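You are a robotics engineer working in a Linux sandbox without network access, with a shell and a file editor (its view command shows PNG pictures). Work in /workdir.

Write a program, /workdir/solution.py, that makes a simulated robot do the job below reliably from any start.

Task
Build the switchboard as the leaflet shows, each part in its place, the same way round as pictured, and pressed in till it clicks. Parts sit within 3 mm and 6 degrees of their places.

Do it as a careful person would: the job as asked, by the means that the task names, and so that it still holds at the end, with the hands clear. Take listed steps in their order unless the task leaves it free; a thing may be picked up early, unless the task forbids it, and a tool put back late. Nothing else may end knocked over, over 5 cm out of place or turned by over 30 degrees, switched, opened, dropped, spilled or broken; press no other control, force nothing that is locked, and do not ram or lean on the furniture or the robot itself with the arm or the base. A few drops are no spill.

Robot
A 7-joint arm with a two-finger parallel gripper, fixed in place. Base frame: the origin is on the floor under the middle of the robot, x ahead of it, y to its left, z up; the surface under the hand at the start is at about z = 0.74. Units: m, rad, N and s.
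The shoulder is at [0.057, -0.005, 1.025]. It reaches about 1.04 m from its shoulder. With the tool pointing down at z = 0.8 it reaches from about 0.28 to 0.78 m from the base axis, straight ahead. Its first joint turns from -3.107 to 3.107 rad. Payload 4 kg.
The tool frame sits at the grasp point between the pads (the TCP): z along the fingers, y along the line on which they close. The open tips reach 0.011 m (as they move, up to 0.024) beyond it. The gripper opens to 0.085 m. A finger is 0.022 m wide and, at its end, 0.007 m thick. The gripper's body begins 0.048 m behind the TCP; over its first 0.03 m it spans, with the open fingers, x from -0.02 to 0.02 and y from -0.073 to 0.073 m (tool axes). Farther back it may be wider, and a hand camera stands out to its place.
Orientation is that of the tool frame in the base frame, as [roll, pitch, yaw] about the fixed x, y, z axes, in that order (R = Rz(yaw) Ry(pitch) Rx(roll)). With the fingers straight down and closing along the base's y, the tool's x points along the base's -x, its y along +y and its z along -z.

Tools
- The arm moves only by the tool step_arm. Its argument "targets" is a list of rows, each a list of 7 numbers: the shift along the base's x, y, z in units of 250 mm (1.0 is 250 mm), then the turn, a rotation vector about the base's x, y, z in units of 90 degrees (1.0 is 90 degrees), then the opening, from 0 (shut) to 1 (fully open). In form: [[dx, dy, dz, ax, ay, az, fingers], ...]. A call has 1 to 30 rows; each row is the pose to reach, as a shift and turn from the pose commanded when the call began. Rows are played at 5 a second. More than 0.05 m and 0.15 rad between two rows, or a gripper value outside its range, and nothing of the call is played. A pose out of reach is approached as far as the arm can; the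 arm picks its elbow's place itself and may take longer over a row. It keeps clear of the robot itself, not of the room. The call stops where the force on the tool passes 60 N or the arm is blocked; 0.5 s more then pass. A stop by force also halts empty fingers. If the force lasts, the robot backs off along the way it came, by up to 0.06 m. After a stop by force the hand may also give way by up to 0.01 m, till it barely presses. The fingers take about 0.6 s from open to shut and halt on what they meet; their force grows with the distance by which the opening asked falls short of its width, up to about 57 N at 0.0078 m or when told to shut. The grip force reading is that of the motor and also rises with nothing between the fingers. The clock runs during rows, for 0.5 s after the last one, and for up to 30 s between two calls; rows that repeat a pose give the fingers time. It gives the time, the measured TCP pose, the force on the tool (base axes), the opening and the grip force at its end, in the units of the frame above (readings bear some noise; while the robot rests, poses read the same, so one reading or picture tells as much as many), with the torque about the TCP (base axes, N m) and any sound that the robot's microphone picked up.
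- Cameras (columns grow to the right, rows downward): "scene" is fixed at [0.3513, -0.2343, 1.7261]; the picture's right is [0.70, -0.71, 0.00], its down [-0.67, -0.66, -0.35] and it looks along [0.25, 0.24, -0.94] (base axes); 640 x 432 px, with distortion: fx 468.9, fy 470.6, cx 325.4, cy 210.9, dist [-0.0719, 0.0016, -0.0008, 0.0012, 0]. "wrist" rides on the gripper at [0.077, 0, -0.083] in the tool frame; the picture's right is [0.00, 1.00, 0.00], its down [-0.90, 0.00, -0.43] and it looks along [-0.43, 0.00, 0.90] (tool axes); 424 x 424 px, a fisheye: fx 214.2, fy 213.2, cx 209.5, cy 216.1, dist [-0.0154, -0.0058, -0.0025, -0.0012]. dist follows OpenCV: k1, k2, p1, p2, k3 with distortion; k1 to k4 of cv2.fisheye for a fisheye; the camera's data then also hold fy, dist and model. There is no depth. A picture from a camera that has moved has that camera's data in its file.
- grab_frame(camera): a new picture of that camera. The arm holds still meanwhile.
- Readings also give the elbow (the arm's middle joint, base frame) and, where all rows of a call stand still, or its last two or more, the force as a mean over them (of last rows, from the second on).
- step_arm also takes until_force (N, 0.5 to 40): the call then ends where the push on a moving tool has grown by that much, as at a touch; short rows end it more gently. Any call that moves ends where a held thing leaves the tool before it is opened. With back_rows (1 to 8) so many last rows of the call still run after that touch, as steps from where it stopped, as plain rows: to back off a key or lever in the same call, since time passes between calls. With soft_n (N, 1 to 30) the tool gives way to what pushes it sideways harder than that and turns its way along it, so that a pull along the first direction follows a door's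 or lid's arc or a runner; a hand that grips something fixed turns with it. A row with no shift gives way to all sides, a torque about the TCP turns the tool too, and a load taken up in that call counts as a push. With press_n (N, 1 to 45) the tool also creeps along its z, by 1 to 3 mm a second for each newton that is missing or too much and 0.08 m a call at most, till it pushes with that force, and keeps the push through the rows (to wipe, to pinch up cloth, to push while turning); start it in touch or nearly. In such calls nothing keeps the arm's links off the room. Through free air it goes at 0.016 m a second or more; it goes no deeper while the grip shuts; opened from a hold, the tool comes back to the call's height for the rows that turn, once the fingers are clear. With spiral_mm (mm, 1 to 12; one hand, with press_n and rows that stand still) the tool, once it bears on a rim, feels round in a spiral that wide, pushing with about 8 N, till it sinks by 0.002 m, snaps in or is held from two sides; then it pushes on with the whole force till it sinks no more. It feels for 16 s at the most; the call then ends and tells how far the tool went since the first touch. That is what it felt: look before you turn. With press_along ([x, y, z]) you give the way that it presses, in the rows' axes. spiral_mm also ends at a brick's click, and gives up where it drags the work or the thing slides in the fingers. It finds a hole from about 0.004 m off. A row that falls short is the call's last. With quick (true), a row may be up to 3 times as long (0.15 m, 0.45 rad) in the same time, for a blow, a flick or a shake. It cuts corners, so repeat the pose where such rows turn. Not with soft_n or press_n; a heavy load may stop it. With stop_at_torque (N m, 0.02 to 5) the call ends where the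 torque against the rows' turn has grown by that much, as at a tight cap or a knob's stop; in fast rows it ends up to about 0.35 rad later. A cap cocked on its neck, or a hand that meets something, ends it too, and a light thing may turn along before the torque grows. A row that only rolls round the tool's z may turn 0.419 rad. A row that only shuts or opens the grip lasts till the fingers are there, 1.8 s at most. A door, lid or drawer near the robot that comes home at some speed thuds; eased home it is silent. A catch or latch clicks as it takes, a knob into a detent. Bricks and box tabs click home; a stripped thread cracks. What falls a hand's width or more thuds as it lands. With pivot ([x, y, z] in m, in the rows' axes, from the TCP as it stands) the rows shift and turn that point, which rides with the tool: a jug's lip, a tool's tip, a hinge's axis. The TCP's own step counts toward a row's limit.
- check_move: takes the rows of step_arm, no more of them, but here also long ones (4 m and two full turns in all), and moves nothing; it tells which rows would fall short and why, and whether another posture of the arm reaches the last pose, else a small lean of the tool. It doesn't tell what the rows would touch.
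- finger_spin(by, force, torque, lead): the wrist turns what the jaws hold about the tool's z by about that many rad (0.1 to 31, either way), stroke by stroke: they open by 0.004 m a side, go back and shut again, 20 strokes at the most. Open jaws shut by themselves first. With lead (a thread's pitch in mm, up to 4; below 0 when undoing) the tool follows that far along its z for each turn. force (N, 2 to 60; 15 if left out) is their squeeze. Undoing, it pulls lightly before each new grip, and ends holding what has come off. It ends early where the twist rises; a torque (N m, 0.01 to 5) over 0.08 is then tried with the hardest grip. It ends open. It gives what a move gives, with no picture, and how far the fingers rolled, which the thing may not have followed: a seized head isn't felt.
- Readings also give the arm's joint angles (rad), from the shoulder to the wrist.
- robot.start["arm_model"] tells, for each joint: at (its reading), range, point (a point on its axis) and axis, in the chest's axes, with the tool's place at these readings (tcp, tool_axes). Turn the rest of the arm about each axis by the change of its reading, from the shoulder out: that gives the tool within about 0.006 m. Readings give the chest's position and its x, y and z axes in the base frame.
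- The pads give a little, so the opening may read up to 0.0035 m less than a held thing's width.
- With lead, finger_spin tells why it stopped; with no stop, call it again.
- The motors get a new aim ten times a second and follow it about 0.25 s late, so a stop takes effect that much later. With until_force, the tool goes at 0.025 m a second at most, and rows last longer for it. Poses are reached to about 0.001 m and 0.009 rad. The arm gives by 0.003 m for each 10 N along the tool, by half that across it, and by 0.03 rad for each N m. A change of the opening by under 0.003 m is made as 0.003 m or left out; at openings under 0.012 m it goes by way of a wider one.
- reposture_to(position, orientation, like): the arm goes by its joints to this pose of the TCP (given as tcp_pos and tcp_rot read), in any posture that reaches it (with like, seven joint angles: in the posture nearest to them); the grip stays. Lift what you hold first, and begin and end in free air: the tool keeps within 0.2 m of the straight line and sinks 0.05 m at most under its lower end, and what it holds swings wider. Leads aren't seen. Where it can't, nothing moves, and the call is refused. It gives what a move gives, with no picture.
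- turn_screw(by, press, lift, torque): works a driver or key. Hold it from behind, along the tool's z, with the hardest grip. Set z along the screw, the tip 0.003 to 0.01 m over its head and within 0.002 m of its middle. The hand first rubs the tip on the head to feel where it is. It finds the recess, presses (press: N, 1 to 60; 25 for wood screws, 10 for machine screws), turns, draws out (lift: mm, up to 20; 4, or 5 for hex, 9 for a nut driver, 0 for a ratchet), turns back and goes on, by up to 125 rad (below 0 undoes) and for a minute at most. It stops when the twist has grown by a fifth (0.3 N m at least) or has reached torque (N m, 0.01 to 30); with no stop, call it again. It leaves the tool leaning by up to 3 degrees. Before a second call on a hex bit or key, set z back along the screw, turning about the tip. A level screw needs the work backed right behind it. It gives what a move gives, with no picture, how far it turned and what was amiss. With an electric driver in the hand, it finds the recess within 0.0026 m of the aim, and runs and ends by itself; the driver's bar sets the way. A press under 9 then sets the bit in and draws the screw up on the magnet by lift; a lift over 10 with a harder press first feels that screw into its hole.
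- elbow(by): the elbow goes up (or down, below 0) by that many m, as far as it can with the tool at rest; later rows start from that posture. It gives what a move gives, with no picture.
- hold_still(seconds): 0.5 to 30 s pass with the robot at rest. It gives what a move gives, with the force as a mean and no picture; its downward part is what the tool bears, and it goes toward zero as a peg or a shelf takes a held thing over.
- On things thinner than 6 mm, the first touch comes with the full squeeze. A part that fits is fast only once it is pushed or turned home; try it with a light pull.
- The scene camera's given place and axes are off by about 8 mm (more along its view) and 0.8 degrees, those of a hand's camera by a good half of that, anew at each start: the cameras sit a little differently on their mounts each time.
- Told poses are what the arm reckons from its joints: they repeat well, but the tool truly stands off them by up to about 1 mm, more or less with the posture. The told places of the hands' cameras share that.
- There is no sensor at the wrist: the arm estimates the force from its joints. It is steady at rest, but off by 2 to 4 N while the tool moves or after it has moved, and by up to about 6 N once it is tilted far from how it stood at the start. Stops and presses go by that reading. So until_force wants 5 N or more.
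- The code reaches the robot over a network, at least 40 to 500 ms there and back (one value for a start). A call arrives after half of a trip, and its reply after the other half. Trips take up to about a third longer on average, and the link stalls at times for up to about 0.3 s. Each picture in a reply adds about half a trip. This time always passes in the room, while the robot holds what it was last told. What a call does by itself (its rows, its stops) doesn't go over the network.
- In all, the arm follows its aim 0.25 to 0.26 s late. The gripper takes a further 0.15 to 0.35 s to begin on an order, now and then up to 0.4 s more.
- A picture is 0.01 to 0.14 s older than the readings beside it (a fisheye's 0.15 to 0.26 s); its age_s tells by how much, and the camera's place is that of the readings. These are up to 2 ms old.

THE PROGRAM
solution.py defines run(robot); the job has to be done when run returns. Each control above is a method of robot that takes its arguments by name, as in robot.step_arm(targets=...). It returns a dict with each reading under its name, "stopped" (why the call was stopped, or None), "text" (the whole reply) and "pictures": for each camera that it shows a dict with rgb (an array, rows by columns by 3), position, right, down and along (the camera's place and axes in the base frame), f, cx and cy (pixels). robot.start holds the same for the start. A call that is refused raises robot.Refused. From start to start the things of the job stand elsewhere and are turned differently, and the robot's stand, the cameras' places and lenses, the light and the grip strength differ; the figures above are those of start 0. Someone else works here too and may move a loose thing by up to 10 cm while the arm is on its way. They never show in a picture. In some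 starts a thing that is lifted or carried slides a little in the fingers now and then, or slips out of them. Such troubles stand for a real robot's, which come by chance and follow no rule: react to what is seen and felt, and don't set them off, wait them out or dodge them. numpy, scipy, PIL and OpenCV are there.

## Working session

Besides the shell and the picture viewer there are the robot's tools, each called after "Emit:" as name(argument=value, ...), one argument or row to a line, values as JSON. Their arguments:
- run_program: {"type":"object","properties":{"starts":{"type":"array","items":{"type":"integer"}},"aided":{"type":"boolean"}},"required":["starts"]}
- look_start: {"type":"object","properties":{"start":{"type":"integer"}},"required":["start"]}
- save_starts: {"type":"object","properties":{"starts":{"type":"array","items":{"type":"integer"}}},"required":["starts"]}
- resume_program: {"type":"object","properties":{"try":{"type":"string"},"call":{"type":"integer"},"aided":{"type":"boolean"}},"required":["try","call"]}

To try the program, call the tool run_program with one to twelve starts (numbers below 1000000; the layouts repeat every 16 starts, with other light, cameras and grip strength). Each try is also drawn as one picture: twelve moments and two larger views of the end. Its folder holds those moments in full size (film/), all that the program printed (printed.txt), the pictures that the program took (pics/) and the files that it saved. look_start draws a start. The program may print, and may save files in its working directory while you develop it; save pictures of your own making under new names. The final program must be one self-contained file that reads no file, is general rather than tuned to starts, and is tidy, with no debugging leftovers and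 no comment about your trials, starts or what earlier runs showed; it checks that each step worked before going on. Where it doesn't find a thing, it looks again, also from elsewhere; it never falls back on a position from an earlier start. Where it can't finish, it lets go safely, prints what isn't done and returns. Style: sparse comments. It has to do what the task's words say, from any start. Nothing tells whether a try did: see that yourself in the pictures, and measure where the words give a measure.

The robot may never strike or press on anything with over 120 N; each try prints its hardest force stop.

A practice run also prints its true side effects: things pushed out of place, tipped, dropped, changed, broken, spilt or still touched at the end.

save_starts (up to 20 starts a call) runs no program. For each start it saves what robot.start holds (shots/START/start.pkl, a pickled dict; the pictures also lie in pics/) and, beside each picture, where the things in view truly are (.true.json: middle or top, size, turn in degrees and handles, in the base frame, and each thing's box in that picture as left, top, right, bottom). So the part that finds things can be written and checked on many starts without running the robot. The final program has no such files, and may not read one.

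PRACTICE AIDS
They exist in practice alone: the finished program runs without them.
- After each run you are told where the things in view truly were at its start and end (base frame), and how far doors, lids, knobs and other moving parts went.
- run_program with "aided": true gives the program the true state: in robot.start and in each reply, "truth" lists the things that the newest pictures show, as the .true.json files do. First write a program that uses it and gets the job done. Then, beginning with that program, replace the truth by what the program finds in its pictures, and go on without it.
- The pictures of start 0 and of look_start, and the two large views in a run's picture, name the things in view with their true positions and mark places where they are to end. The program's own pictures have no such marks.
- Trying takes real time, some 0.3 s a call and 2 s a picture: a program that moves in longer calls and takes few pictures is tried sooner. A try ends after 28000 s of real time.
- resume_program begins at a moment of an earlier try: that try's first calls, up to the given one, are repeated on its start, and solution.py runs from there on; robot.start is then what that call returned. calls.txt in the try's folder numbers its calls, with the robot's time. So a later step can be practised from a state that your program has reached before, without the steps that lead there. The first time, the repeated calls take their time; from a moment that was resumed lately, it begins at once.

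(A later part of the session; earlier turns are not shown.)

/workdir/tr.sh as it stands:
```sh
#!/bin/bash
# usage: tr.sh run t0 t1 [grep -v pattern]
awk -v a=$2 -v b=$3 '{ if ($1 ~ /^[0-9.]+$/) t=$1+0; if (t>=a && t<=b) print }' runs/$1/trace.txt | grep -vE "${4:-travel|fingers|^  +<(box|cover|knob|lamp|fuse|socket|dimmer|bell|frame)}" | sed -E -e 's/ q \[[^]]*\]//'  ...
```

```bash
cd /workdir; ./tr.sh 019_start42 253 700 | cut -c1-200; cat runs/019_start42/printed.txt
```

```text
 253.4 ## heard: snap
 253.4 push 30 tcp [609.2,257,821.3 y90 l-0,1] F [-1, 0, 26] w 0 clicks 1 
 254.6 choose switch [609.4,234.3,765.1 y-90] -> <switch [686.5, -154.5, 750.6] up[1, 0, 0.07] yaw 132 m 0.82> <grip y w44.3 o58.3 c0.0> [432.3,189.7,749.3 y-45 l10,0] False 
 254.6 pick <switch [686.5, -154.5, 750.6] up[1, 0, 0.07] yaw 132 m 0.82> <grip y w44.3 o58.3 c0.0>
 261.6 refit -> True <switch [686.5, -154.4, 750.6] up[1, 0, 0.07] yaw 131 m 0.77> pic 28 TRUE d [1.5, -0.6, 0.4] yaw 131 tilt 85 lead 0.08 
 265.3 feel [691.4,-160,765.2 y131 l-0,4] -> False tcp [691.7,-160.2,765.3 y132 l0,4] F [2, 2, -1] w 58.3 clicks 0 
 265.3 refit -> True <switch [686.6, -154, 750.6] up[1, 0, 0.07] yaw 131 m 0.80> pic 29 TRUE d [1.4, -1, 0.4] yaw 131 tilt 85 lead 0.08 
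 269 lay [432.3,189.7,749.3 y-45 l10,0] 58.3
 280.1 feel [414.6,207.4,764.6 y-45 l0,4] -> False tcp [415.2,207.9,765.8 y-45 l-0,4] F [-2, 0, 4] w 44.4 clicks 0 
 282.7 choose switch [609.4,234.3,765.1 y-90] -> <switch [420, 202, 750.6] up[1, 0, 0.07] yaw -45 m 0.80> <grip y w44.3 o58.3 c0.6> [420,202,740 y90] False 
 282.7 pick <switch [420, 202, 750.6] up[1, 0, 0.07] yaw -45 m 0.80> <grip y w44.3 o58.3 c0.6>
 287.8 refit -> True <switch [421.4, 201.3, 750.6] up[1, 0, 0.07] yaw -43 m 0.77> pic 30 TRUE d [-0.4, 1.7, 0.4] yaw -45 tilt 85 lead 0.08 
 291.4 feel [405,216.8,764.9 y-43 l0,-46] -> False tcp [405.2,216.3,764.6 y-43 l0,-46] F [-1, 2, 2] w 58.1 clicks 0 
 291.4 refit -> True <switch [421.6, 203.2, 750.6] up[1, 0, 0.07] yaw -39 m 0.70> pic 31 TRUE d [-0.6, -0.2, 0.4] yaw -45 tilt 85 lead 0.08 
 295.1 lay [420,202,740 y90] 58.3
 307.3 feel [420.1,214.7,779.7 y90 l0,40] -> False tcp [420.5,215.1,780 y90 l-0,40] F [0, 1, 4] w 44.4 clicks 0 
 310.1 choose switch [609.4,234.3,765.1 y-90] -> <switch [420, 202, 757.5] yaw 90 m 0.70> <grip y w44.3 o58.3 c0.0> [609.4,234.3,765.1 y-90] True 
 310.1 pick <switch [420, 202, 757.5] yaw 90 m 0.70> <grip y w44.3 o58.3 c0.0>
 317.6 refit -> True <switch [420.3, 202, 757.5] yaw 90 m 0.80> pic 32 TRUE d [0.7, 1, 0.5] yaw 90 tilt 0 lead 0.15 
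 321.3 feel [420.3,202,783 y-90] -> False tcp [420.4,201.6,782.2 y-90] F [2, 1, -1] w 58.1 clicks 0 
 321.3 refit -> True <switch [420.1, 201.5, 757.5] yaw 90 m 0.68> pic 33 TRUE d [0.9, 1.5, 0.5] yaw 90 tilt 0 lead 0.15 
 324.9 insert [609.4,234.3,765.1 y-90] <grip y w44.3 o58.3 c0.0>
 332.4 refit_held [610.1,234.2,854.2 y90] -> True <switch [609.8, 232.9, 831.2] yaw -90 m 0.70> pic 34 TRUE d [1.2, 0.1, -2.2] yaw -90 tilt 0 lead 0.15 
 332.4 aim [609.4,234.3,765.1 y-90] -> [609.3,234.3,766.6 y-90] [609.6,235.7,807.1 y90] hand <switch [609.8, 232.9, 831.2] yaw -90 m 0.70> tcp [610.1,234.2,854.2 y90] 
 335.8 feel [609.6,235.7,807.1 y90] -> True tcp [610.3,235.2,821.8 y90] F [0, 0, 2] w 44.4 clicks 0 TOUCH 
 337.8 push 10 tcp [610.2,235.5,820 y91] F [-2, 1, 9] w 44.4 clicks 0 
 340.6 refit_held [610.8,235.7,853.4 y90] -> True <switch [610.4, 234.5, 830.3] yaw -90 m 0.72> pic 35 TRUE d [1.6, 0.5, -1.3] yaw -90 tilt 0 lead 0.15 
 340.6 aim [609.4,234.3,765.1 y-90] -> [609.2,234.3,766.3 y-90] [609.6,235.5,806.9 y90] hand <switch [610.4, 234.5, 830.3] yaw -90 m 0.72> tcp [610.8,235.7,853.4 y90] 
 344.1 feel [609.6,235.5,806.9 y90] -> True tcp [610,235,821.8 y90] F [0, 0, 4] w 44.4 clicks 0 TOUCH 
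 346.1 push 10 tcp [610.1,235.3,820.7 y90] F [0, 0, 9] w 44.4 clicks 0 
 348.9 refit_held [609.8,236.1,853.7 y91] -> True <switch [609.5, 235.3, 830.1] yaw -89 m 0.65> pic 36 TRUE d [1.5, -0.3, -1.1] yaw -89 tilt 0 lead 0.15 
 348.9 aim [609.4,234.3,765.1 y-90] -> [609.5,234.3,766.7 y-90] [609.9,235.2,807.7 y90] hand <switch [609.5, 235.3, 830.1] yaw -89 m 0.65> tcp [609.8,236.1,853.7 y91] 
 352.4 feel [609.9,235.2,807.7 y90] -> True tcp [610,235,821.8 y91] F [1, 1, 2] w 44.4 clicks 0 TOUCH 
 369.6 push 10 tcp [609.8,235.4,820.5 y90] F [0, 2, 5] w 44.4 clicks 0 
 372.4 refit_held [609.3,235.1,854.8 y91] -> True <switch [609, 234.1, 831.3] up[0, -0.01, 1] yaw -90 m 0.69> pic 37 TRUE d [1, -0.1, -1.3] yaw -90 tilt 0 lead 0.15 
 372.4 aim [609.4,234.3,765.1 y-90] -> [609.6,234.3,766.5 y-90] [609.8,235.3,807.4 y90] hand <switch [609, 234.1, 831.3] up[0, -0.01, 1] yaw -90 m 0.69> tcp [609.3,235.1,854.8 y91] 
 376 feel [609.8,235.3,807.4 y90] -> True tcp [610.3,235,821.8 y91] F [0, 1, 2] w 44.4 clicks 0 TOUCH 
 393.2 push 10 tcp [610.1,235.4,820.1 y91 l-0,1] F [-6, 1, 10] w 44.4 clicks 0 
 395.9 refit_held [609.4,235,855 y91] -> True <switch [609.1, 233.7, 834] up[-0.08, 0, 1] yaw -90 m 0.75> pic 38 TRUE d [0.9, 0.3, -4] yaw -89 tilt 1 lead 0.15 
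 395.9 aim [609.4,234.3,765.1 y-90] -> [609.5,234.3,766.5 y-90] [609.7,237.3,804.8 y90 l0,5] hand <switch [609.1, 233.7, 834] up[-0.08, 0, 1] yaw -90 m 0.75> tcp [609.4,235,855 y91] 
 399.4 feel [609.7,237.3,804.8 y90 l0,5] -> True tcp [610,238.3,821.4 y90 l-0,5] F [-1, 2, 1] w 44.4 clicks 0 TOUCH 
 416.3 push 10 tcp [610.8,237.8,819.7 y89 l1,4] F [-10, -1, 9] w 44.4 clicks 0 
 417.5 insert !! Trouble the switch does not go in
 417.5 put_down 
 417.5 lay [420,202.2,740.1 y-91] 56.4
 423.9 feel [420.3,204.7,777.4 y89 l-0,4] -> True tcp [420.2,205.2,782.9 y89 l-0,4] F [1, 2, 0] w 44.4 clicks 0 stopped in row 2: the force on the tool changed by as much a 
 426.6 search 
 474.6 take_stock 
 <frame [573.4, 200.6, 781.1] yaw -90 m 0.71> TRUE d [1.6, -0.6, -0.1] yaw -90 tilt 0
 <switch [609.4, 256.9, 782.5] yaw -90 m 0.64> TRUE d [1.6, 0.1, 0.5] yaw -90 tilt 0
 <cover [544, -221.8, 754.3] yaw 85 m 0.78> TRUE d [1, -1.2, -0.3] yaw -95 tilt 0
 <socket [697.5, 83.6, 756.1] yaw -173 m 0.91> TRUE d [1.5, -0.6, -0.1] yaw -174 tilt 0
 <switch [728.9, 6.1, 750.6] up[1, 0, 0.07] yaw -176 m 0.89> TRUE d [1.1, -0.1, 0.4] yaw -177 tilt 85
 <switch [898.6, -206.8, 750.6] up[1, 0, 0.07] yaw 171 m 0.86> TRUE d [1.4, -1.2, 0.4] yaw 170 tilt 85
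 <switch [713.6, 306.6, 750.6] up[1, 0, 0.07] yaw -75 m 0.85> TRUE d [1.4, -0.6, 0.4] yaw -76 tilt 85
 <dimmer [709.5, 174.7, 761] yaw 130 m 0.85> TRUE d [1.5, 0.3, 0] yaw 130 tilt 0
 <bell push [663.4, -22.5, 750.6] up[1, 0, 0.07] yaw 3 m 0.83> TRUE d [1.6, -0.5, 0.4] yaw 2 tilt 85
 <lamp [803.6, 408.8, 750.6] up[-1, 0, 0.07] yaw 44 m 0.81> TRUE d [1.4, 0.2, 0.4] yaw -138 tilt 85
 <fuse [727, -270, 750.6] up[-1, 0, 0.07] yaw 173 m 0.80> TRUE d [1, -1, 0.4] yaw -7 tilt 85
 <knob [782.7, -206, 747.5] yaw 83 m 0.77> TRUE d [1.3, -1, -0.5] yaw 139 tilt 0
 <switch [419.3, 201.7, 757.5] yaw -91 m 0.66> TRUE d [1.7, -0.7, 0.5] yaw -91 tilt 0 
 474.6 choose switch [609.4,234.3,765.1 y-90] -> <switch [419.3, 201.7, 757.5] yaw -91 m 0.66> <grip y w44.3 o58.3 c0.0> [609.4,234.3,765.1 y-90] True 
 474.6 pick <switch [419.3, 201.7, 757.5] yaw -91 m 0.66> <grip y w44.3 o58.3 c0.0>
 497.6 refit -> True <switch [419.5, 202.2, 757.5] yaw -91 m 0.80> pic 54 TRUE d [1.5, -1.2, 0.5] yaw -91 tilt 0 lead 0.15 
 501.3 feel [419.5,202.2,783 y89] -> False tcp [419.5,202.2,783 y89] F [0, 0, -1] w 58.1 clicks 0 
 501.3 refit -> False <switch [419.9, 202.5, 757.5] yaw -91 m 0.00> pic 55 TRUE d [-47.9, -83.5, -6.5] yaw -95 tilt 85 lead 0.15 
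 503 pick !! Lost the switch is no longer there
 503 put_down 
 503 search 
 548.5 take_stock 
 <frame [573.4, 200.6, 781.1] yaw -90 m 0.71> TRUE d [1.6, -0.6, -0.1] yaw -90 tilt 0
 <switch [609.4, 256.9, 782.5] yaw -90 m 0.64> TRUE d [1.6, 0.1, 0.5] yaw -90 tilt 0
 <cover [543.7, -221.8, 754.6] up[0, 0.01, 1] yaw 85 m 0.80> TRUE d [1.3, -1.2, -0.6] yaw -95 tilt 0
 <socket [697.6, 83.5, 756.1] yaw -173 m 0.92> TRUE d [1.4, -0.5, -0.1] yaw -174 tilt 0
 <switch [898, -206.9, 750.6] up[1, 0, 0.07] yaw 171 m 0.86> TRUE d [2, -1.1, 0.4] yaw 170 tilt 85
 <switch [728.7, 6.1, 750.6] up[1, 0, 0.07] yaw -177 m 0.85> TRUE d [1.3, -0.1, 0.4] yaw -177 tilt 85
 <switch [713.6, 306.5, 750.6] up[1, 0, 0.07] yaw -76 m 0.85> TRUE d [1.4, -0.5, 0.4] yaw -76 tilt 85
 <dimmer [709.6, 174.7, 761] yaw 130 m 0.85> TRUE d [1.4, 0.3, 0] yaw 130 tilt 0
 <bell push [663.4, -22.5, 750.6] up[1, 0, 0.07] yaw 3 m 0.83> TRUE d [1.6, -0.5, 0.4] yaw 2 tilt 85
 <knob [782.2, -206.1, 747.5] yaw 82 m 0.82> TRUE d [1.8, -0.9, -0.5] yaw 139 tilt 0
 <lamp [803.8, 409.3, 750.6] up[-1, 0, 0.07] yaw 43 m 0.80> TRUE d [1.2, -0.3, 0.4] yaw -138 tilt 85
 <switch [369.9, 119.4, 750.6] up[1, 0, 0.07] yaw -95 m 0.79> TRUE d [2.1, -0.4, 0.4] yaw -95 tilt 85
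 <fuse [726.5, -270.3, 750.6] up[-1, 0, 0.07] yaw 173 m 0.77> TRUE d [1.5, -0.7, 0.4] yaw -7 tilt 85 
 548.5 choose switch [609.4,234.3,765.1 y-90] -> <switch [369.9, 119.4, 750.6] up[1, 0, 0.07] yaw -95 m 0.79> <grip y w44.3 o58.3 c0.6> [420,204,740 y135] False 
 548.5 pick <switch [369.9, 119.4, 750.6] up[1, 0, 0.07] yaw -95 m 0.79> <grip y w44.3 o58.3 c0.6>
 566.4 refit -> True <switch [370.9, 116.8, 750.6] up[1, 0, 0.07] yaw -95 m 0.76> pic 71 TRUE d [1.1, 2.2, 0.4] yaw -95 tilt 85 lead 0.12 
 570 feel [372.7,139.2,764.9 y-95 l-0,-46] -> False tcp [372.7,139.4,764.7 y-95 l0,-46] F [-1, 1, 1] w 58.1 clicks 0 
 570 refit -> True <switch [371.5, 116.8, 750.6] up[1, 0, 0.07] yaw -90 m 0.74> pic 72 TRUE d [0.5, 2.2, 0.4] yaw -95 tilt 85 lead 0.12 
 573.7 lay [420,204,740 y135] 58.3
 583.5 feel [411.1,213,780.4 y135 l0,40] -> False tcp [411.1,212.8,780.5 y135 l0,40] F [-2, 1, 1] w 44.4 clicks 0 
 586.3 choose switch [609.4,234.3,765.1 y-90] -> <switch [420, 204, 757.5] yaw 135 m 0.74> <grip y w44.3 o58.3 c0.0> [609.4,234.3,765.1 y-90] True 
 586.3 pick <switch [420, 204, 757.5] yaw 135 m 0.74> <grip y w44.3 o58.3 c0.0>
 595.2 refit -> True <switch [421.1, 204, 757.5] yaw 135 m 0.83> pic 73 TRUE d [-0.1, 0, 0.5] yaw 134 tilt 0 lead 0.15 
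 598.9 feel [421.1,204,783 y-45] -> False tcp [420.9,204.2,783.1 y-45] F [-1, 1, -1] w 58.1 clicks 0 
 598.9 refit -> True <switch [421.9, 203.5, 757.5] yaw 134 m 0.70> pic 74 TRUE d [-0.9, 0.5, 0.5] yaw 134 tilt 0 lead 0.15 
 602.8 insert [609.4,234.3,765.1 y-90] <grip y w44.3 o58.3 c0.0>
 611.9 refit_held [609.5,234.3,856.1 y90] -> True <switch [609, 234, 831.5] yaw -90 m 0.66> pic 75 TRUE d [1, -1, -1.5] yaw -90 tilt 0 lead 0.15 
 611.9 aim [609.4,234.3,765.1 y-90] -> [609.5,234.3,766.5 y-90] [610,234.6,808.6 y90] hand <switch [609, 234, 831.5] yaw -90 m 0.66> tcp [609.5,234.3,856.1 y90] 
 615.4 feel [610,234.6,808.6 y90] -> True tcp [610.2,234.8,822.6 y90] F [-2, 1, 4] w 44.4 clicks 0 TOUCH 
 617.3 push 10 tcp [610.1,234.8,821.2 y90] F [-3, 0, 9] w 44.4 clicks 0 
 620.1 refit_held [609.7,234.6,855.8 y90] -> True <switch [609.2, 234.8, 830.9] yaw -90 m 0.65> pic 76 TRUE d [0.8, -0.8, -0.9] yaw -90 tilt 0 lead 0.15 
 620.1 aim [609.4,234.3,765.1 y-90] -> [609.4,234.4,766.6 y-90] [610,234.3,809 y90] hand <switch [609.2, 234.8, 830.9] yaw -90 m 0.65> tcp [609.7,234.6,855.8 y90] 
 623.6 feel [610,234.3,809 y90] -> True tcp [610.1,234.8,822.6 y90] F [0, 1, 3] w 44.4 clicks 0 TOUCH 
 625.6 push 10 tcp [610.6,235.1,821.2 y90 l1,1] F [0, 2, 10] w 44.4 clicks 0 
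 628.4 refit_held [609.7,234.2,856.6 y90] -> True <switch [609.1, 234, 832] yaw -90 m 0.62> pic 77 TRUE d [0.9, -1, -1] yaw -90 tilt 0 lead 0.15 
 628.4 aim [609.4,234.3,765.1 y-90] -> [609.4,234.4,766.4 y-90] [609.9,234.7,808.4 y90] hand <switch [609.1, 234, 832] yaw -90 m 0.62> tcp [609.7,234.2,856.6 y90] 
 631.8 feel [609.9,234.7,808.4 y90] -> True tcp [610.2,234.9,822.8 y91] F [0, 2, 2] w 44.4 clicks 0 TOUCH 
 649 push 10 tcp [610.2,234.4,821 y91] F [-1, 1, 9] w 44.4 clicks 0 
 651.8 refit_held [609.7,234.5,855.7 y90 l0,1] -> True <switch [609.3, 234.2, 831.1] up[0.01, 0, 1] yaw -90 m 0.65> pic 78 TRUE d [1.7, -1.2, -1.1] yaw -90 tilt 1 lead 0.15 
 651.8 aim [609.4,234.3,765.1 y-90] -> [609.6,234.4,766.7 y-90] [610,234.6,808.8 y90] hand <switch [609.3, 234.2, 831.1] up[0.01, 0, 1] yaw -90 m 0.65> tcp [609.7,234.5,855.7 y90 l0,1] 
 655.3 feel [610,234.6,808.8 y90] -> True tcp [609.9,235,822.7 y90 l0,1] F [0, 0, 2] w 44.4 clicks 0 TOUCH 
 672.3 push 10 tcp [610.9,234.8,820.8 y90 l1,0] F [-10, 1, 8] w 44.4 clicks 0 
 675.1 refit_held [610.8,234.5,856.1 y90 l1,0] -> True <switch [610, 234.6, 831.6] up[0, -0.01, 1] yaw -90 m 0.62> pic 79 TRUE d [1, -0.6, -1.6] yaw -90 tilt 0 lead 0.15 
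 675.1 aim [609.4,234.3,765.1 y-90] -> [609.4,234.4,766.8 y-90] [610.1,234.4,808.8 y90] hand <switch [610, 234.6, 831.6] up[0, -0.01, 1] yaw -90 m 0.62> tcp [610.8,234.5,856.1 y90 l1,0] 
 678.6 feel [610.1,234.4,808.8 y90] -> True tcp [610.2,234.9,822.7 y90 l0,1] F [-1, 1, 1] w 44.4 clicks 0 TOUCH 
 695.8 push 10 tcp [610.2,234.1,821.1 y90] F [-1, 9, 6] w 44.4 clicks 0 
 697 insert !! Trouble the switch does not go in
 697 put_down 
 697 lay [420,203.9,740.1 y-90] 56.4
frame: clicked in
switch: clicked in
trying again: the switch does not go in
trying again: the switch is no longer there
trying again: the switch does not go in
switch: clicked in
switch: clicked in
trying again: the part left the fingers
trying again: the switch is no longer there
stopped: the switch could not be built in
not done: switch, dimmer, bell push, fuse, lamp, socket, switch, cover, knob
robot 1488s real 1354s cpu 222s pics 174 rss 359
```

```bash
cd /workdir; ./tr.sh 019_start42 230 253.3 | cut -c1-200; echo ...; ./tr.sh 019_start42 790 940 | cut -c1-200 | grep -v "pick\|choose\|refit ->"
```

```text
 236.8 refit_held [609.6,256.9,854.9 y90] -> True <switch [609.4, 256.6, 831.2] yaw -90 m 0.64> pic 27 TRUE d [0.6, -0.6, -2.2] yaw -90 tilt 0 lead 0.15 
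 236.8 aim [609.4,256.8,765 y-90] -> [609.4,256.9,766.3 y-90] [609.6,257.2,807.5 y90] hand <switch [609.4, 256.6, 831.2] yaw -90 m 0.64> tcp [609.6,256.9,854.9 y90] 
 240.3 feel [609.6,257.2,807.5 y90] -> True tcp [610.2,257.2,819.1 y90] F [1, 1, -4] w 44.4 clicks 0 TOUCH 
 242.9 press <switch [609.5, 257, 783.8] yaw -90 m 0.64>
 248.6 feel [609.6,257.1,823.2 y90] -> True tcp [610.6,257.2,828.2 y90] F [1, 2, 1] w 0 clicks 0 TOUCH 
 251 push 20 tcp [610.4,257.1,826.6 y90 l-1,0] F [0, 1, 19] w 0 clicks 0 
...
 792.9 feel [610.1,234.6,811.1 y90] -> True tcp [610.6,235,824.6 y90] F [-3, 1, 3] w 44.4 clicks 0 TOUCH 
 794.9 push 10 tcp [610.2,234.8,823.1 y90] F [-3, 0, 8] w 44.4 clicks 0 
 797.6 refit_held [609.9,234.5,858.2 y90] -> True <switch [609.5, 234.1, 831.9] yaw -90 m 0.70> pic 98 TRUE d [1.5, -1.1, -0.9] yaw -90 tilt 0 lead 0.15 
 797.6 aim [609.4,234.3,765.1 y-90] -> [609.5,234.4,766.8 y-90] [609.9,234.9,810.5 y90] hand <switch [609.5, 234.1, 831.9] yaw -90 m 0.70> tcp [609.9,234.5,858.2 y90] 
 801.2 feel [609.9,234.9,810.5 y90] -> True tcp [610.2,235,824.5 y90] F [-1, 0, 3] w 44.4 clicks 0 TOUCH 
 803.2 push 10 tcp [610.2,234.8,823.2 y90] F [-1, -1, 10] w 44.4 clicks 0 
 806 refit_held [609.8,234.8,857.4 y90] -> True <switch [609.2, 234.1, 827] yaw -90 m 0.59> pic 99 TRUE d [0.8, -0.1, -1] yaw -90 tilt 1 lead 0.15 
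 806 aim [609.4,234.3,765.1 y-90] -> [609.4,234.3,766.6 y-90] [609.9,235,814.4 y90] hand <switch [609.2, 234.1, 827] yaw -90 m 0.59> tcp [609.8,234.8,857.4 y90] 
 809.6 feel [609.9,235,814.4 y90] -> True tcp [610.2,234.8,828.7 y90] F [0, 0, 2] w 44.4 clicks 0 TOUCH 
 827.4 ## stopped stopped in row 7: it sank and bears again, or is held from two sides; the commanded pose is now the measured one
 827.4 push 10 tcp [610.5,236.3,820.7 y90 l0,2] F [-1, 1, 1] w 44.4 clicks 0 stopped in row 7: it sank and bears again, or is held from t 
 829.9 press <switch [609.5, 234.3, 784] yaw -90 m 0.59>
 835.9 feel [609.5,234.4,823.5 y90] -> True tcp [609.8,234.5,828.4 y90] F [-2, 2, 2] w 0 clicks 0 TOUCH 
 838.3 push 20 tcp [610.3,234.3,826.8 y90 l-0,1] F [-2, 1, 20] w 0 clicks 0 
 840.8 ## heard: snap
 840.8 ## stopped stopped in row 9: the force on the tool passed its limit at 60 N (the readings are from after the stop); the commanded pose is now the measured one
 840.8 push 30 tcp [608.3,233.7,821.8 y90 l-1,1] F [-2, 1, 3] w 0 clicks 1 stopped in row 9: the force on the tool passed its limit at 
 853.6 feel [736.2,6.8,765.2 y-177 l0,4] -> False tcp [735.3,6.9,764.6 y-177 l0,4] F [0, 1, -3] w 58.1 clicks 0 
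 857.1 lay [432.3,191.7,749.3 y-45 l10,0] 58.3
 867.1 feel [414.9,209.1,764.4 y-45 l-0,4] -> True tcp [415.1,208.9,765.8 y-45 l0,4] F [-1, -1, 1] w 44.4 clicks 0 stopped in row 2: the force on the tool changed by as much a 
 878.2 feel [404.9,219.1,764.9 y-44 l-0,-46] -> False tcp [404.9,219.2,764.3 y-44 l-0,-46] F [-1, 2, 0] w 58.1 clicks 0 
 881.7 lay [420,204,740 y135] 58.3
 892.8 feel [411.3,212.8,780.1 y135 l0,40] -> False tcp [411,212.4,780.3 y135 l0,40] F [-1, 1, 3] w 44.4 clicks 0 
 908.1 feel [420.2,204,783 y-45] -> False tcp [420.2,204.1,782.6 y-45] F [0, 1, 0] w 58.1 clicks 0 
 911.7 insert [609.4,211.8,765.1 y-90] <grip y w44.3 o58.3 c0.0>
 920.6 refit_held [609.3,212.2,854.7 y90] -> True <switch [609.1, 212.1, 829.7] yaw -90 m 0.77> pic 106 TRUE d [0.9, -1.1, -0.7] yaw -90 tilt 0 lead 0.15 
 920.6 aim [609.4,211.8,765.1 y-90] -> [609.6,211.6,766.7 y-90] [609.9,211.8,809.1 y90] hand <switch [609.1, 212.1, 829.7] yaw -90 m 0.77> tcp [609.3,212.2,854.7 y90] 
 924.3 feel [609.9,211.8,809.1 y90] -> True tcp [610.5,212.8,817.6 y90] F [0, 2, 1] w 44.4 clicks 0 TOUCH 
 927 press <switch [609.6, 211.6, 784.1] yaw -90 m 0.77>
 932.7 feel [609.7,211.7,823.6 y90] -> True tcp [609.7,211.7,828.2 y90] F [-1, 1, 2] w 0 clicks 0 TOUCH 
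 935.1 ## heard: snap
 935.1 push 20 tcp [608.7,211.3,821.5 y90] F [-2, 0, 14] w 0 clicks 1 
```

```bash
cd /workdir; for r in runs/019_start* runs/018_start*; do echo == $r; awk '/ insert /{ins=1} ins&&/ aim /{k=$0; sub(/.*hand </,"",k); sub(/ \[.*/,"",k)} ins&&/ feel /{g=$3; gsub(/[\[\]]/,"",g); split(g,a,","); for(i=1;i<=NF;i++) if($i=="tcp"){t=$(i+1)}; gsub(/[\[\]]/,"",t); split(t,b,","); printf "%s:%.1f ", k, b[3]-a[3]; G=a[3]} ins&&/ push 10 /{t=$5; gsub(/[\[\]]/,"",t); split(t,b,","); printf "(%.1f) ", b[3]-G} / press |put_down/{if(ins) printf "| "; ins=0}' $r/trace.txt; echo; done
```

```text
== runs/019_start17
frame:1.8 | switch:11.0 | switch:12.8 | switch:14.3 | switch:9.9 | dimmer:0.1 | bell push:12.1 | fuse:12.0 | lamp:13.1 | socket:0.6 | switch:13.4 switch:14.4 switch:14.1 switch:14.2 switch:14.5 | switch:14.0 switch:13.0 | cover:6.9 | knob:6.4 knob:5.8 knob:6.4 | 
== runs/019_start19
frame:2.4 | switch:9.8 | switch:11.5 | switch:9.4 | switch:13.8 switch:13.5 switch:13.9 switch:13.7 | dimmer:2.5 | bell push:4.6 | fuse:13.5 | lamp:13.5 lamp:13.0 | socket:1.7 | switch:10.8 | cover:7.5 | knob:7.1 knob:6.1 knob:6.2 | 
== runs/019_start23
frame:1.5 | switch:8.8 | switch:13.2 switch:16.1 switch:13.0 | switch:10.1 | switch:16.8 switch:10.2 | dimmer:15.8 | bell push:11.5 | bell push:17.3 bell push:17.8 bell push:17.1 | fuse:9.7 | lamp:7.2 | socket:0.5 | switch:8.9 | cover:7.0 | 
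== runs/019_start25
frame:2.6 | switch:9.3 | switch:10.5 | switch:16.5 switch:16.5 switch:10.7 | switch:9.1 | dimmer:0.7 | bell push:11.2 | fuse:11.1 | lamp:13.5 | socket:0.7 | switch:14.5 switch:12.1 | cover:7.2 | knob:5.1 knob:5.9 knob:3.5 | 
== runs/019_start27
frame:1.9 | switch:9.7 | switch:10.2 | switch:13.2 | switch:10.5 | dimmer:2.3 | bell push:12.8 | fuse:10.8 | lamp:10.4 | socket:1.9 | switch:15.4 | cover:13.2 | knob:7.6 knob:7.4 | 
== runs/019_start29
frame:1.7 | switch:10.4 | switch:14.4 | switch:13.2 | switch:9.2 | dimmer:0.5 | bell push:9.7 | fuse:14.9 | lamp:10.6 | socket:1.3 | switch:10.1 | cover:12.0 cover:7.8 | knob:6.8 knob:6.8 knob:7.0 | 
== runs/019_start36
frame:2.0 | switch:8.4 | switch:13.2 | switch:14.3 switch:14.3 switch:11.1 | switch:13.2 | dimmer:0.8 | bell push:10.8 | fuse:7.7 | lamp:8.7 | socket:2.2 | switch:10.6 | cover:8.3 | knob:6.9 | 
== runs/019_start42
frame:1.9 | switch:11.6 | switch:14.7 switch:14.9 switch:14.1 switch:14.4 switch:16.6 | switch:14.0 switch:13.6 switch:14.4 switch:13.9 switch:13.9 | switch:13.5 switch:14.0 switch:14.3 | switch:8.5 | 
== runs/018_start16
frame:1.5 | switch:11.2 | switch:14.4 switch:13.3 | switch:8.3 | switch:11.9 | dimmer:0.9 | bell push:8.7 | fuse:15.2 | lamp:11.6 | socket:0.6 | switch:14.5 switch:14.0 switch:14.5 switch:14.6 | cover:7.4 | knob:6.0 knob:5.7 knob:6.2 | 
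== runs/018_start19
frame:2.1 | switch:9.0 | switch:14.0 switch:14.8 switch:13.7 | switch:9.4 | switch:13.0 | dimmer:1.1 | bell push:5.4 | fuse:9.3 | lamp:13.9 lamp:13.0 | socket:2.0 | switch:9.1 | cover:12.7 | knob:6.9 knob:5.9 knob:6.6 | 
== runs/018_start23
frame:1.6 | switch:9.5 | switch:12.8 switch:13.3 switch:13.0 | switch:9.2 | switch:11.8 | dimmer:0.9 | 
== runs/018_start34
frame:2.1 | switch:9.9 | switch:16.9 switch:10.5 | switch:17.3 switch:17.0 switch:25.2 switch:15.7 | switch:14.0 switch:13.0 | dimmer:0.8 | bell push:11.3 | fuse:11.6 | lamp:11.1 | socket:0.5 | switch:11.0 | cover:8.2 | knob:5.8 | 
== runs/018_start36
frame:1.4 | switch:5.1 | switch:13.6 | switch:13.0 | switch:9.2 | dimmer:0.9 | bell push:18.2 bell push:9.8 | fuse:15.5 | lamp:7.6 | socket:0.4 | switch:11.1 | cover:7.1 | knob:5.5 knob:5.4 knob:4.9 | 
== runs/018_start42
frame:1.8 | 
```

```bash
cd /workdir; cat src/b_arm.py | sed -n 75,185p; grep -n -A9 "insert .*" runs/019_start27/trace.txt | grep -A7 "refit_held <\(dimmer\|socket\)" | sed -E -e 's/ q \[[^]]*\]//' | cut -c1-200; grep -A9 "press <dimmer" runs/019_start27/trace.txt | sed -E -e 's/ q \[[^]]*\]//' | cut -c1-200
```

```text
        for _ in range(14):
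            _, points, axes = self.forward(joints)
            slope = np.cross(axes[:, free], points[:, 5:6] - points[:, free])
            step = np.linalg.solve(slope @ slope.swapaxes(1, 2) + 30 * np.eye(3), slope @ (wrist - points[:, 5])[..., None])
            joints[:, free] += np.clip(step[..., 0], -0.4, 0.4)
            joints[:, 3] = np.clip(joints[:, 3], 0.2, 2.6)
        tool, points, axes = self.forward(joints)
        basis = np.stack([np.cross(axes[:, 5], axes[:, 4]), axes[:, 5], axes[:, 4]], 1)
        rest = basis @ poses[:, :3, :3] @ tool[:, :3, :3].swapaxes(1, 2) @ basis.swapaxes(1, 2)
        joints[:, 4] = np.arctan2(rest[:, 1, 2], rest[:, 0, 2])
        joints[:, 5] = np.arccos(np.clip(rest[:, 2, 2], -1, 1))
        joints[:, 6] = np.arctan2(rest[:, 2, 1], -rest[:, 2, 0])
        return joints, self.allowed(joints) & (np.linalg.norm(wrist - points[:, 5], axis=1) < 2)

    def follow(self, joints, poses):
        """The postures that the arm will take along these poses, or None if it can't."""
        postures = []
        for goal in poses:
            for _ in range(3):
                tool, points, axes = (a[0] for a in self.forward(joints[None]))
                error = np.r_[(goal[:3, 3] - tool[:3, 3]) * 1e-3, np.radians(turn_of(goal[:3, :3] @ tool[:3, :3].T))]
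                slope = np.c_[np.cross(axes, tool[:3, 3] - points) * 1e-3, axes]
                joints = joints + slope @ np.linalg.solve(slope.T @ slope + 1e-5 * np.eye(6), error)
            if np.abs(error).max() > 0.003 or not self.allowed(joints):
                return None
            postures.append(joints)
        return np.array(postures)


class Arm:
    def __init__(self, robot):
        self.robot = robot
        self.kinematics = Kinematics(robot.start)
        self.opening = FULL_OPENING
        self.holding = False
        self.clicks = 0
        self.read(robot.start)
        self.aim = self.tcp

    def read(self, reply):
        self.tcp = pose(np.array(reply['tcp_pos']) * 1e3, Rotation.from_euler('xyz', reply['tcp_rot']).as_matrix())
        self.joints = np.array(reply['joint angles'])
        self.force = np.array(reply['wrist_force'])
        self.width = reply['grip_width'] * 1e3
        self.stopped = reply.get('stopped') or ''
        self.listen(reply)
        if self.stopped:
            self.aim = self.tcp
        if self.holding and ('left the tool' in self.stopped or self.width < 8):
            self.holding = False
            raise Trouble('the part left the fingers')

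    def listen(self, reply):
        heard = ' '.join(row for row in reply.get('text', '').splitlines() if row.startswith('heard'))
        self.clicks += heard.count('snap') + heard.count('click')

    def send(self, poses, **options):
        rows = [[*(p[:3, 3] - self.aim[:3, 3]) / 250, *turn_of(p[:3, :3] @ self.aim[:3, :3].T) / 90,
                 min(self.opening / 85.5, 1.0)] for p in poses]
        try:
            reply = self.robot.step_arm(targets=np.round(rows, 6).tolist(), **options)
        except self.robot.Refused as refusal:
            raise Trouble(refusal) from refusal
        self.aim = poses[-1]
        self.read(reply)

    def play(self, poses):
        """Moves through free air."""
        rows = [row for a, b in zip([self.aim, *poses], [*poses, poses[-1]]) for row in line(a, b, 45, swing=7.5)]
        for part in np.array_split(np.array(rows), -(-len(rows) // 24)):
            self.send(part)
            if 'left the tool' in self.stopped:
                self.send([self.aim] + line(self.aim, part[-1])[:29])
            if self.stopped:
                raise Trouble(self.stopped)
        distance, angle = gap(self.aim, self.tcp)
        share = 1.0 if distance > 1.6 or angle > 1.0 else 0.3
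        self.aim = pose(self.aim[:3, 3] + share * (self.tcp[:3, 3] - self.aim[:3, 3]),
                        turn(share * turn_of(self.tcp[:3, :3] @ self.aim[:3, :3].T)) @ self.aim[:3, :3])

    def move(self, goal, step=40.0):
        for _ in range(3):
            self.play(line(self.aim, goal, step))
            distance, angle = gap(goal, self.tcp)
            if distance < 1.6 and angle < 1.0:
                return
        raise Trouble('the arm does not get to its pose')

    def feel(self, goal, force=7.0):
        """Moves slowly and tells whether it touched something on the way."""
        self.send(line(self.aim, goal), until_force=force)
        return bool(self.stopped)

    def fingers(self, opening):
        self.opening, self.holding = opening, False
        self.send([self.aim] * 2)

    def push(self, force, poses=None, **options):
        """Presses down, at the spot or along the poses."""
        self.send(poses or [self.aim] * 7, press_n=force, press_along=[0, 0, -1], **options)
        self.aim = pose((*self.aim[:2, 3], self.tcp[2, 3] - 0.3 * force), self.aim[:3, :3])

    def reposture(self, goal, joints):
        with suppress(self.robot.Refused):
            reply = self.robot.reposture_to(position=(goal[:3, 3] * 1e-3).tolist(), like=joints.tolist(),
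                                            orientation=Rotation.from_matrix(goal[:3, :3]).as_euler('xyz').tolist())
            self.aim = goal
            self.read(reply)
        if self.stopped or gap(goal, self.tcp)[0] > 5:
            self.aim = self.tcp
            raise Trouble('the arm did not change its posture')
248- 559.0   refit_held <dimmer [610.3, 156.5, 833.9] up[0.0, 0.0, 1.0] yaw -90 m 0.84>  [610.3,156.3,855.8 y90 l-0,-0] -> True <dimmer [610.3, 156.4, 836.3] up[-0.0, 0.0, 1.0] yaw -90 m 0.52> pic 51 
249- 559.0  aim  [610.3,156.0,765.9 y-90 l-0,-0] -> [609.7,156.6,766.0 y-90 l-0,-0] [609.7,156.5,806.5 y90 l0,-0] hand <dimmer [610.3, 156.4, 836.3] up[-0.0, 0.0, 1.0] yaw -90 m 0.52> tcp [610.3,156.3
250- 562.7  feel  [609.7,156.5,806.5 y90 l0,-0] -> True tcp [610.1,156.0,808.8 y90 l0,-0] F [2.0, -0.0, 0.0] w 44.4 clicks 0 stopped in row 1: the force on the tool changed by as much a (0.0s)
251- 564.1  fingers  50.8 -> None tcp [610.0,156.0,808.8 y90 l0,-0] F [1.0, -0.0, -0.0] w 51.2 clicks 0  (0.0s)
252- 565.2 press  <dimmer [609.7, 156.6, 787.0] up[-0.0, -0.0, 1.0] yaw -90 m 0.52>
253- 566.5  fingers  20 -> None tcp [609.7,156.7,838.7 y90 l-0,-0] F [0.0, 1.0, -1.0] w 20.0 clicks 0  (0.0s)
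254- 568.1  travel  [609.8,156.5,852.4 y90 l0,0]  -> None tcp [609.5,156.7,852.2 y90 l-0,-0] F [1.0, 2.0, -2.0] w 20.0 clicks 0  (0.0s)
255- 570.3  feel  [609.8,156.5,821.4 y90 l0,0] -> False tcp [610.1,157.0,822.2 y90 l0,-0] F [0.0, -1.0, 0.0] w 20.4 clicks 0  (0.0s)
--
378- 829.3   refit_held <socket [538.1, 155.9, 828.6] up[0.0, 0.0, 1.0] yaw -90 m 0.75>  [538.1,156.3,855.8 y90 l-0,-0] -> True <socket [538.1, 156.7, 830.4] up[0.0, 0.0, 1.0] yaw -90 m 0.59> pic 71 T
379- 829.3  aim  [538.3,156.1,765.9 y-90 l-0,-0] -> [539.0,156.9,766.1 y-90 l-0,-0] [539.0,156.4,807.5 y90 l0,-0] hand <socket [538.1, 156.7, 830.4] up[0.0, 0.0, 1.0] yaw -90 m 0.59> tcp [538.1,156.3,
380- 833.2  feel  [539.0,156.4,807.5 y90 l0,-0] -> True tcp [538.6,156.1,809.4 y90 l-0,-0] F [0.0, -2.0, -1.0] w 44.4 clicks 0 stopped in row 1: the force on the tool changed by as much a (0.0s)
381- 834.5  fingers  50.8 -> None tcp [538.6,156.1,809.4 y90 l-0,-0] F [0.0, -2.0, -1.0] w 51.2 clicks 0  (0.0s)
382- 835.7 press  <socket [539.0, 156.9, 782.2] up[-0.0, -0.0, 1.0] yaw -90 m 0.59>
383- 837.4  fingers  0 -> None tcp [539.1,156.6,838.7 y90 l0,-0] F [-1.0, -1.0, -2.0] w 0.0 clicks 0  (0.0s)
384- 839.0  travel  [539.0,156.8,852.6 y90 l0,0]  -> None tcp [539.1,156.9,852.4 y90 l0,-0] F [2.0, 1.0, -0.0] w 0.0 clicks 0  (0.0s)
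385- 841.2  feel  [539.0,156.8,821.6 y90 l0,0] -> False tcp [539.1,156.8,822.2 y90 l0,-0] F [0.0, 1.0, 0.0] w 0.0 clicks 0  (0.0s)
```

```bash
cd /workdir; ls runs/019_start42; sed -n 1,5p runs/019_start42/calls.txt | cut -c1-300; awk '$0 ~ /33[0-9]\.[0-9]|23[6-9]\.[0-9]|24[0-2]\.[0-9]/' runs/019_start42/calls.txt | cut -c1-400 | head -20
```

```text
calls.txt
film
film.png
log.pkl
pics
printed.txt
solution.py
trace.txt
1 8.2 s reposture_to
2 8.2 s grab_frame
3 12.0 s step_arm
4 12.1 s grab_frame
5 14.4 s step_arm
105 236.8 s step_arm
106 236.9 s grab_frame
107 238.7 s step_arm
108 240.3 s step_arm
109 241.7 s step_arm
110 242.9 s step_arm
154 332.4 s step_arm
155 332.4 s grab_frame
156 334.3 s step_arm
157 335.8 s step_arm
158 337.8 s step_arm
159 339.0 s step_arm
578 1236.5 s step_arm
579 1237.9 s step_arm
633 1330.8 s step_arm
634 1332.2 s step_arm
635 1333.8 s step_arm
636 1334.8 s step_arm
637 1337.1 s step_arm
638 1338.3 s step_arm
```

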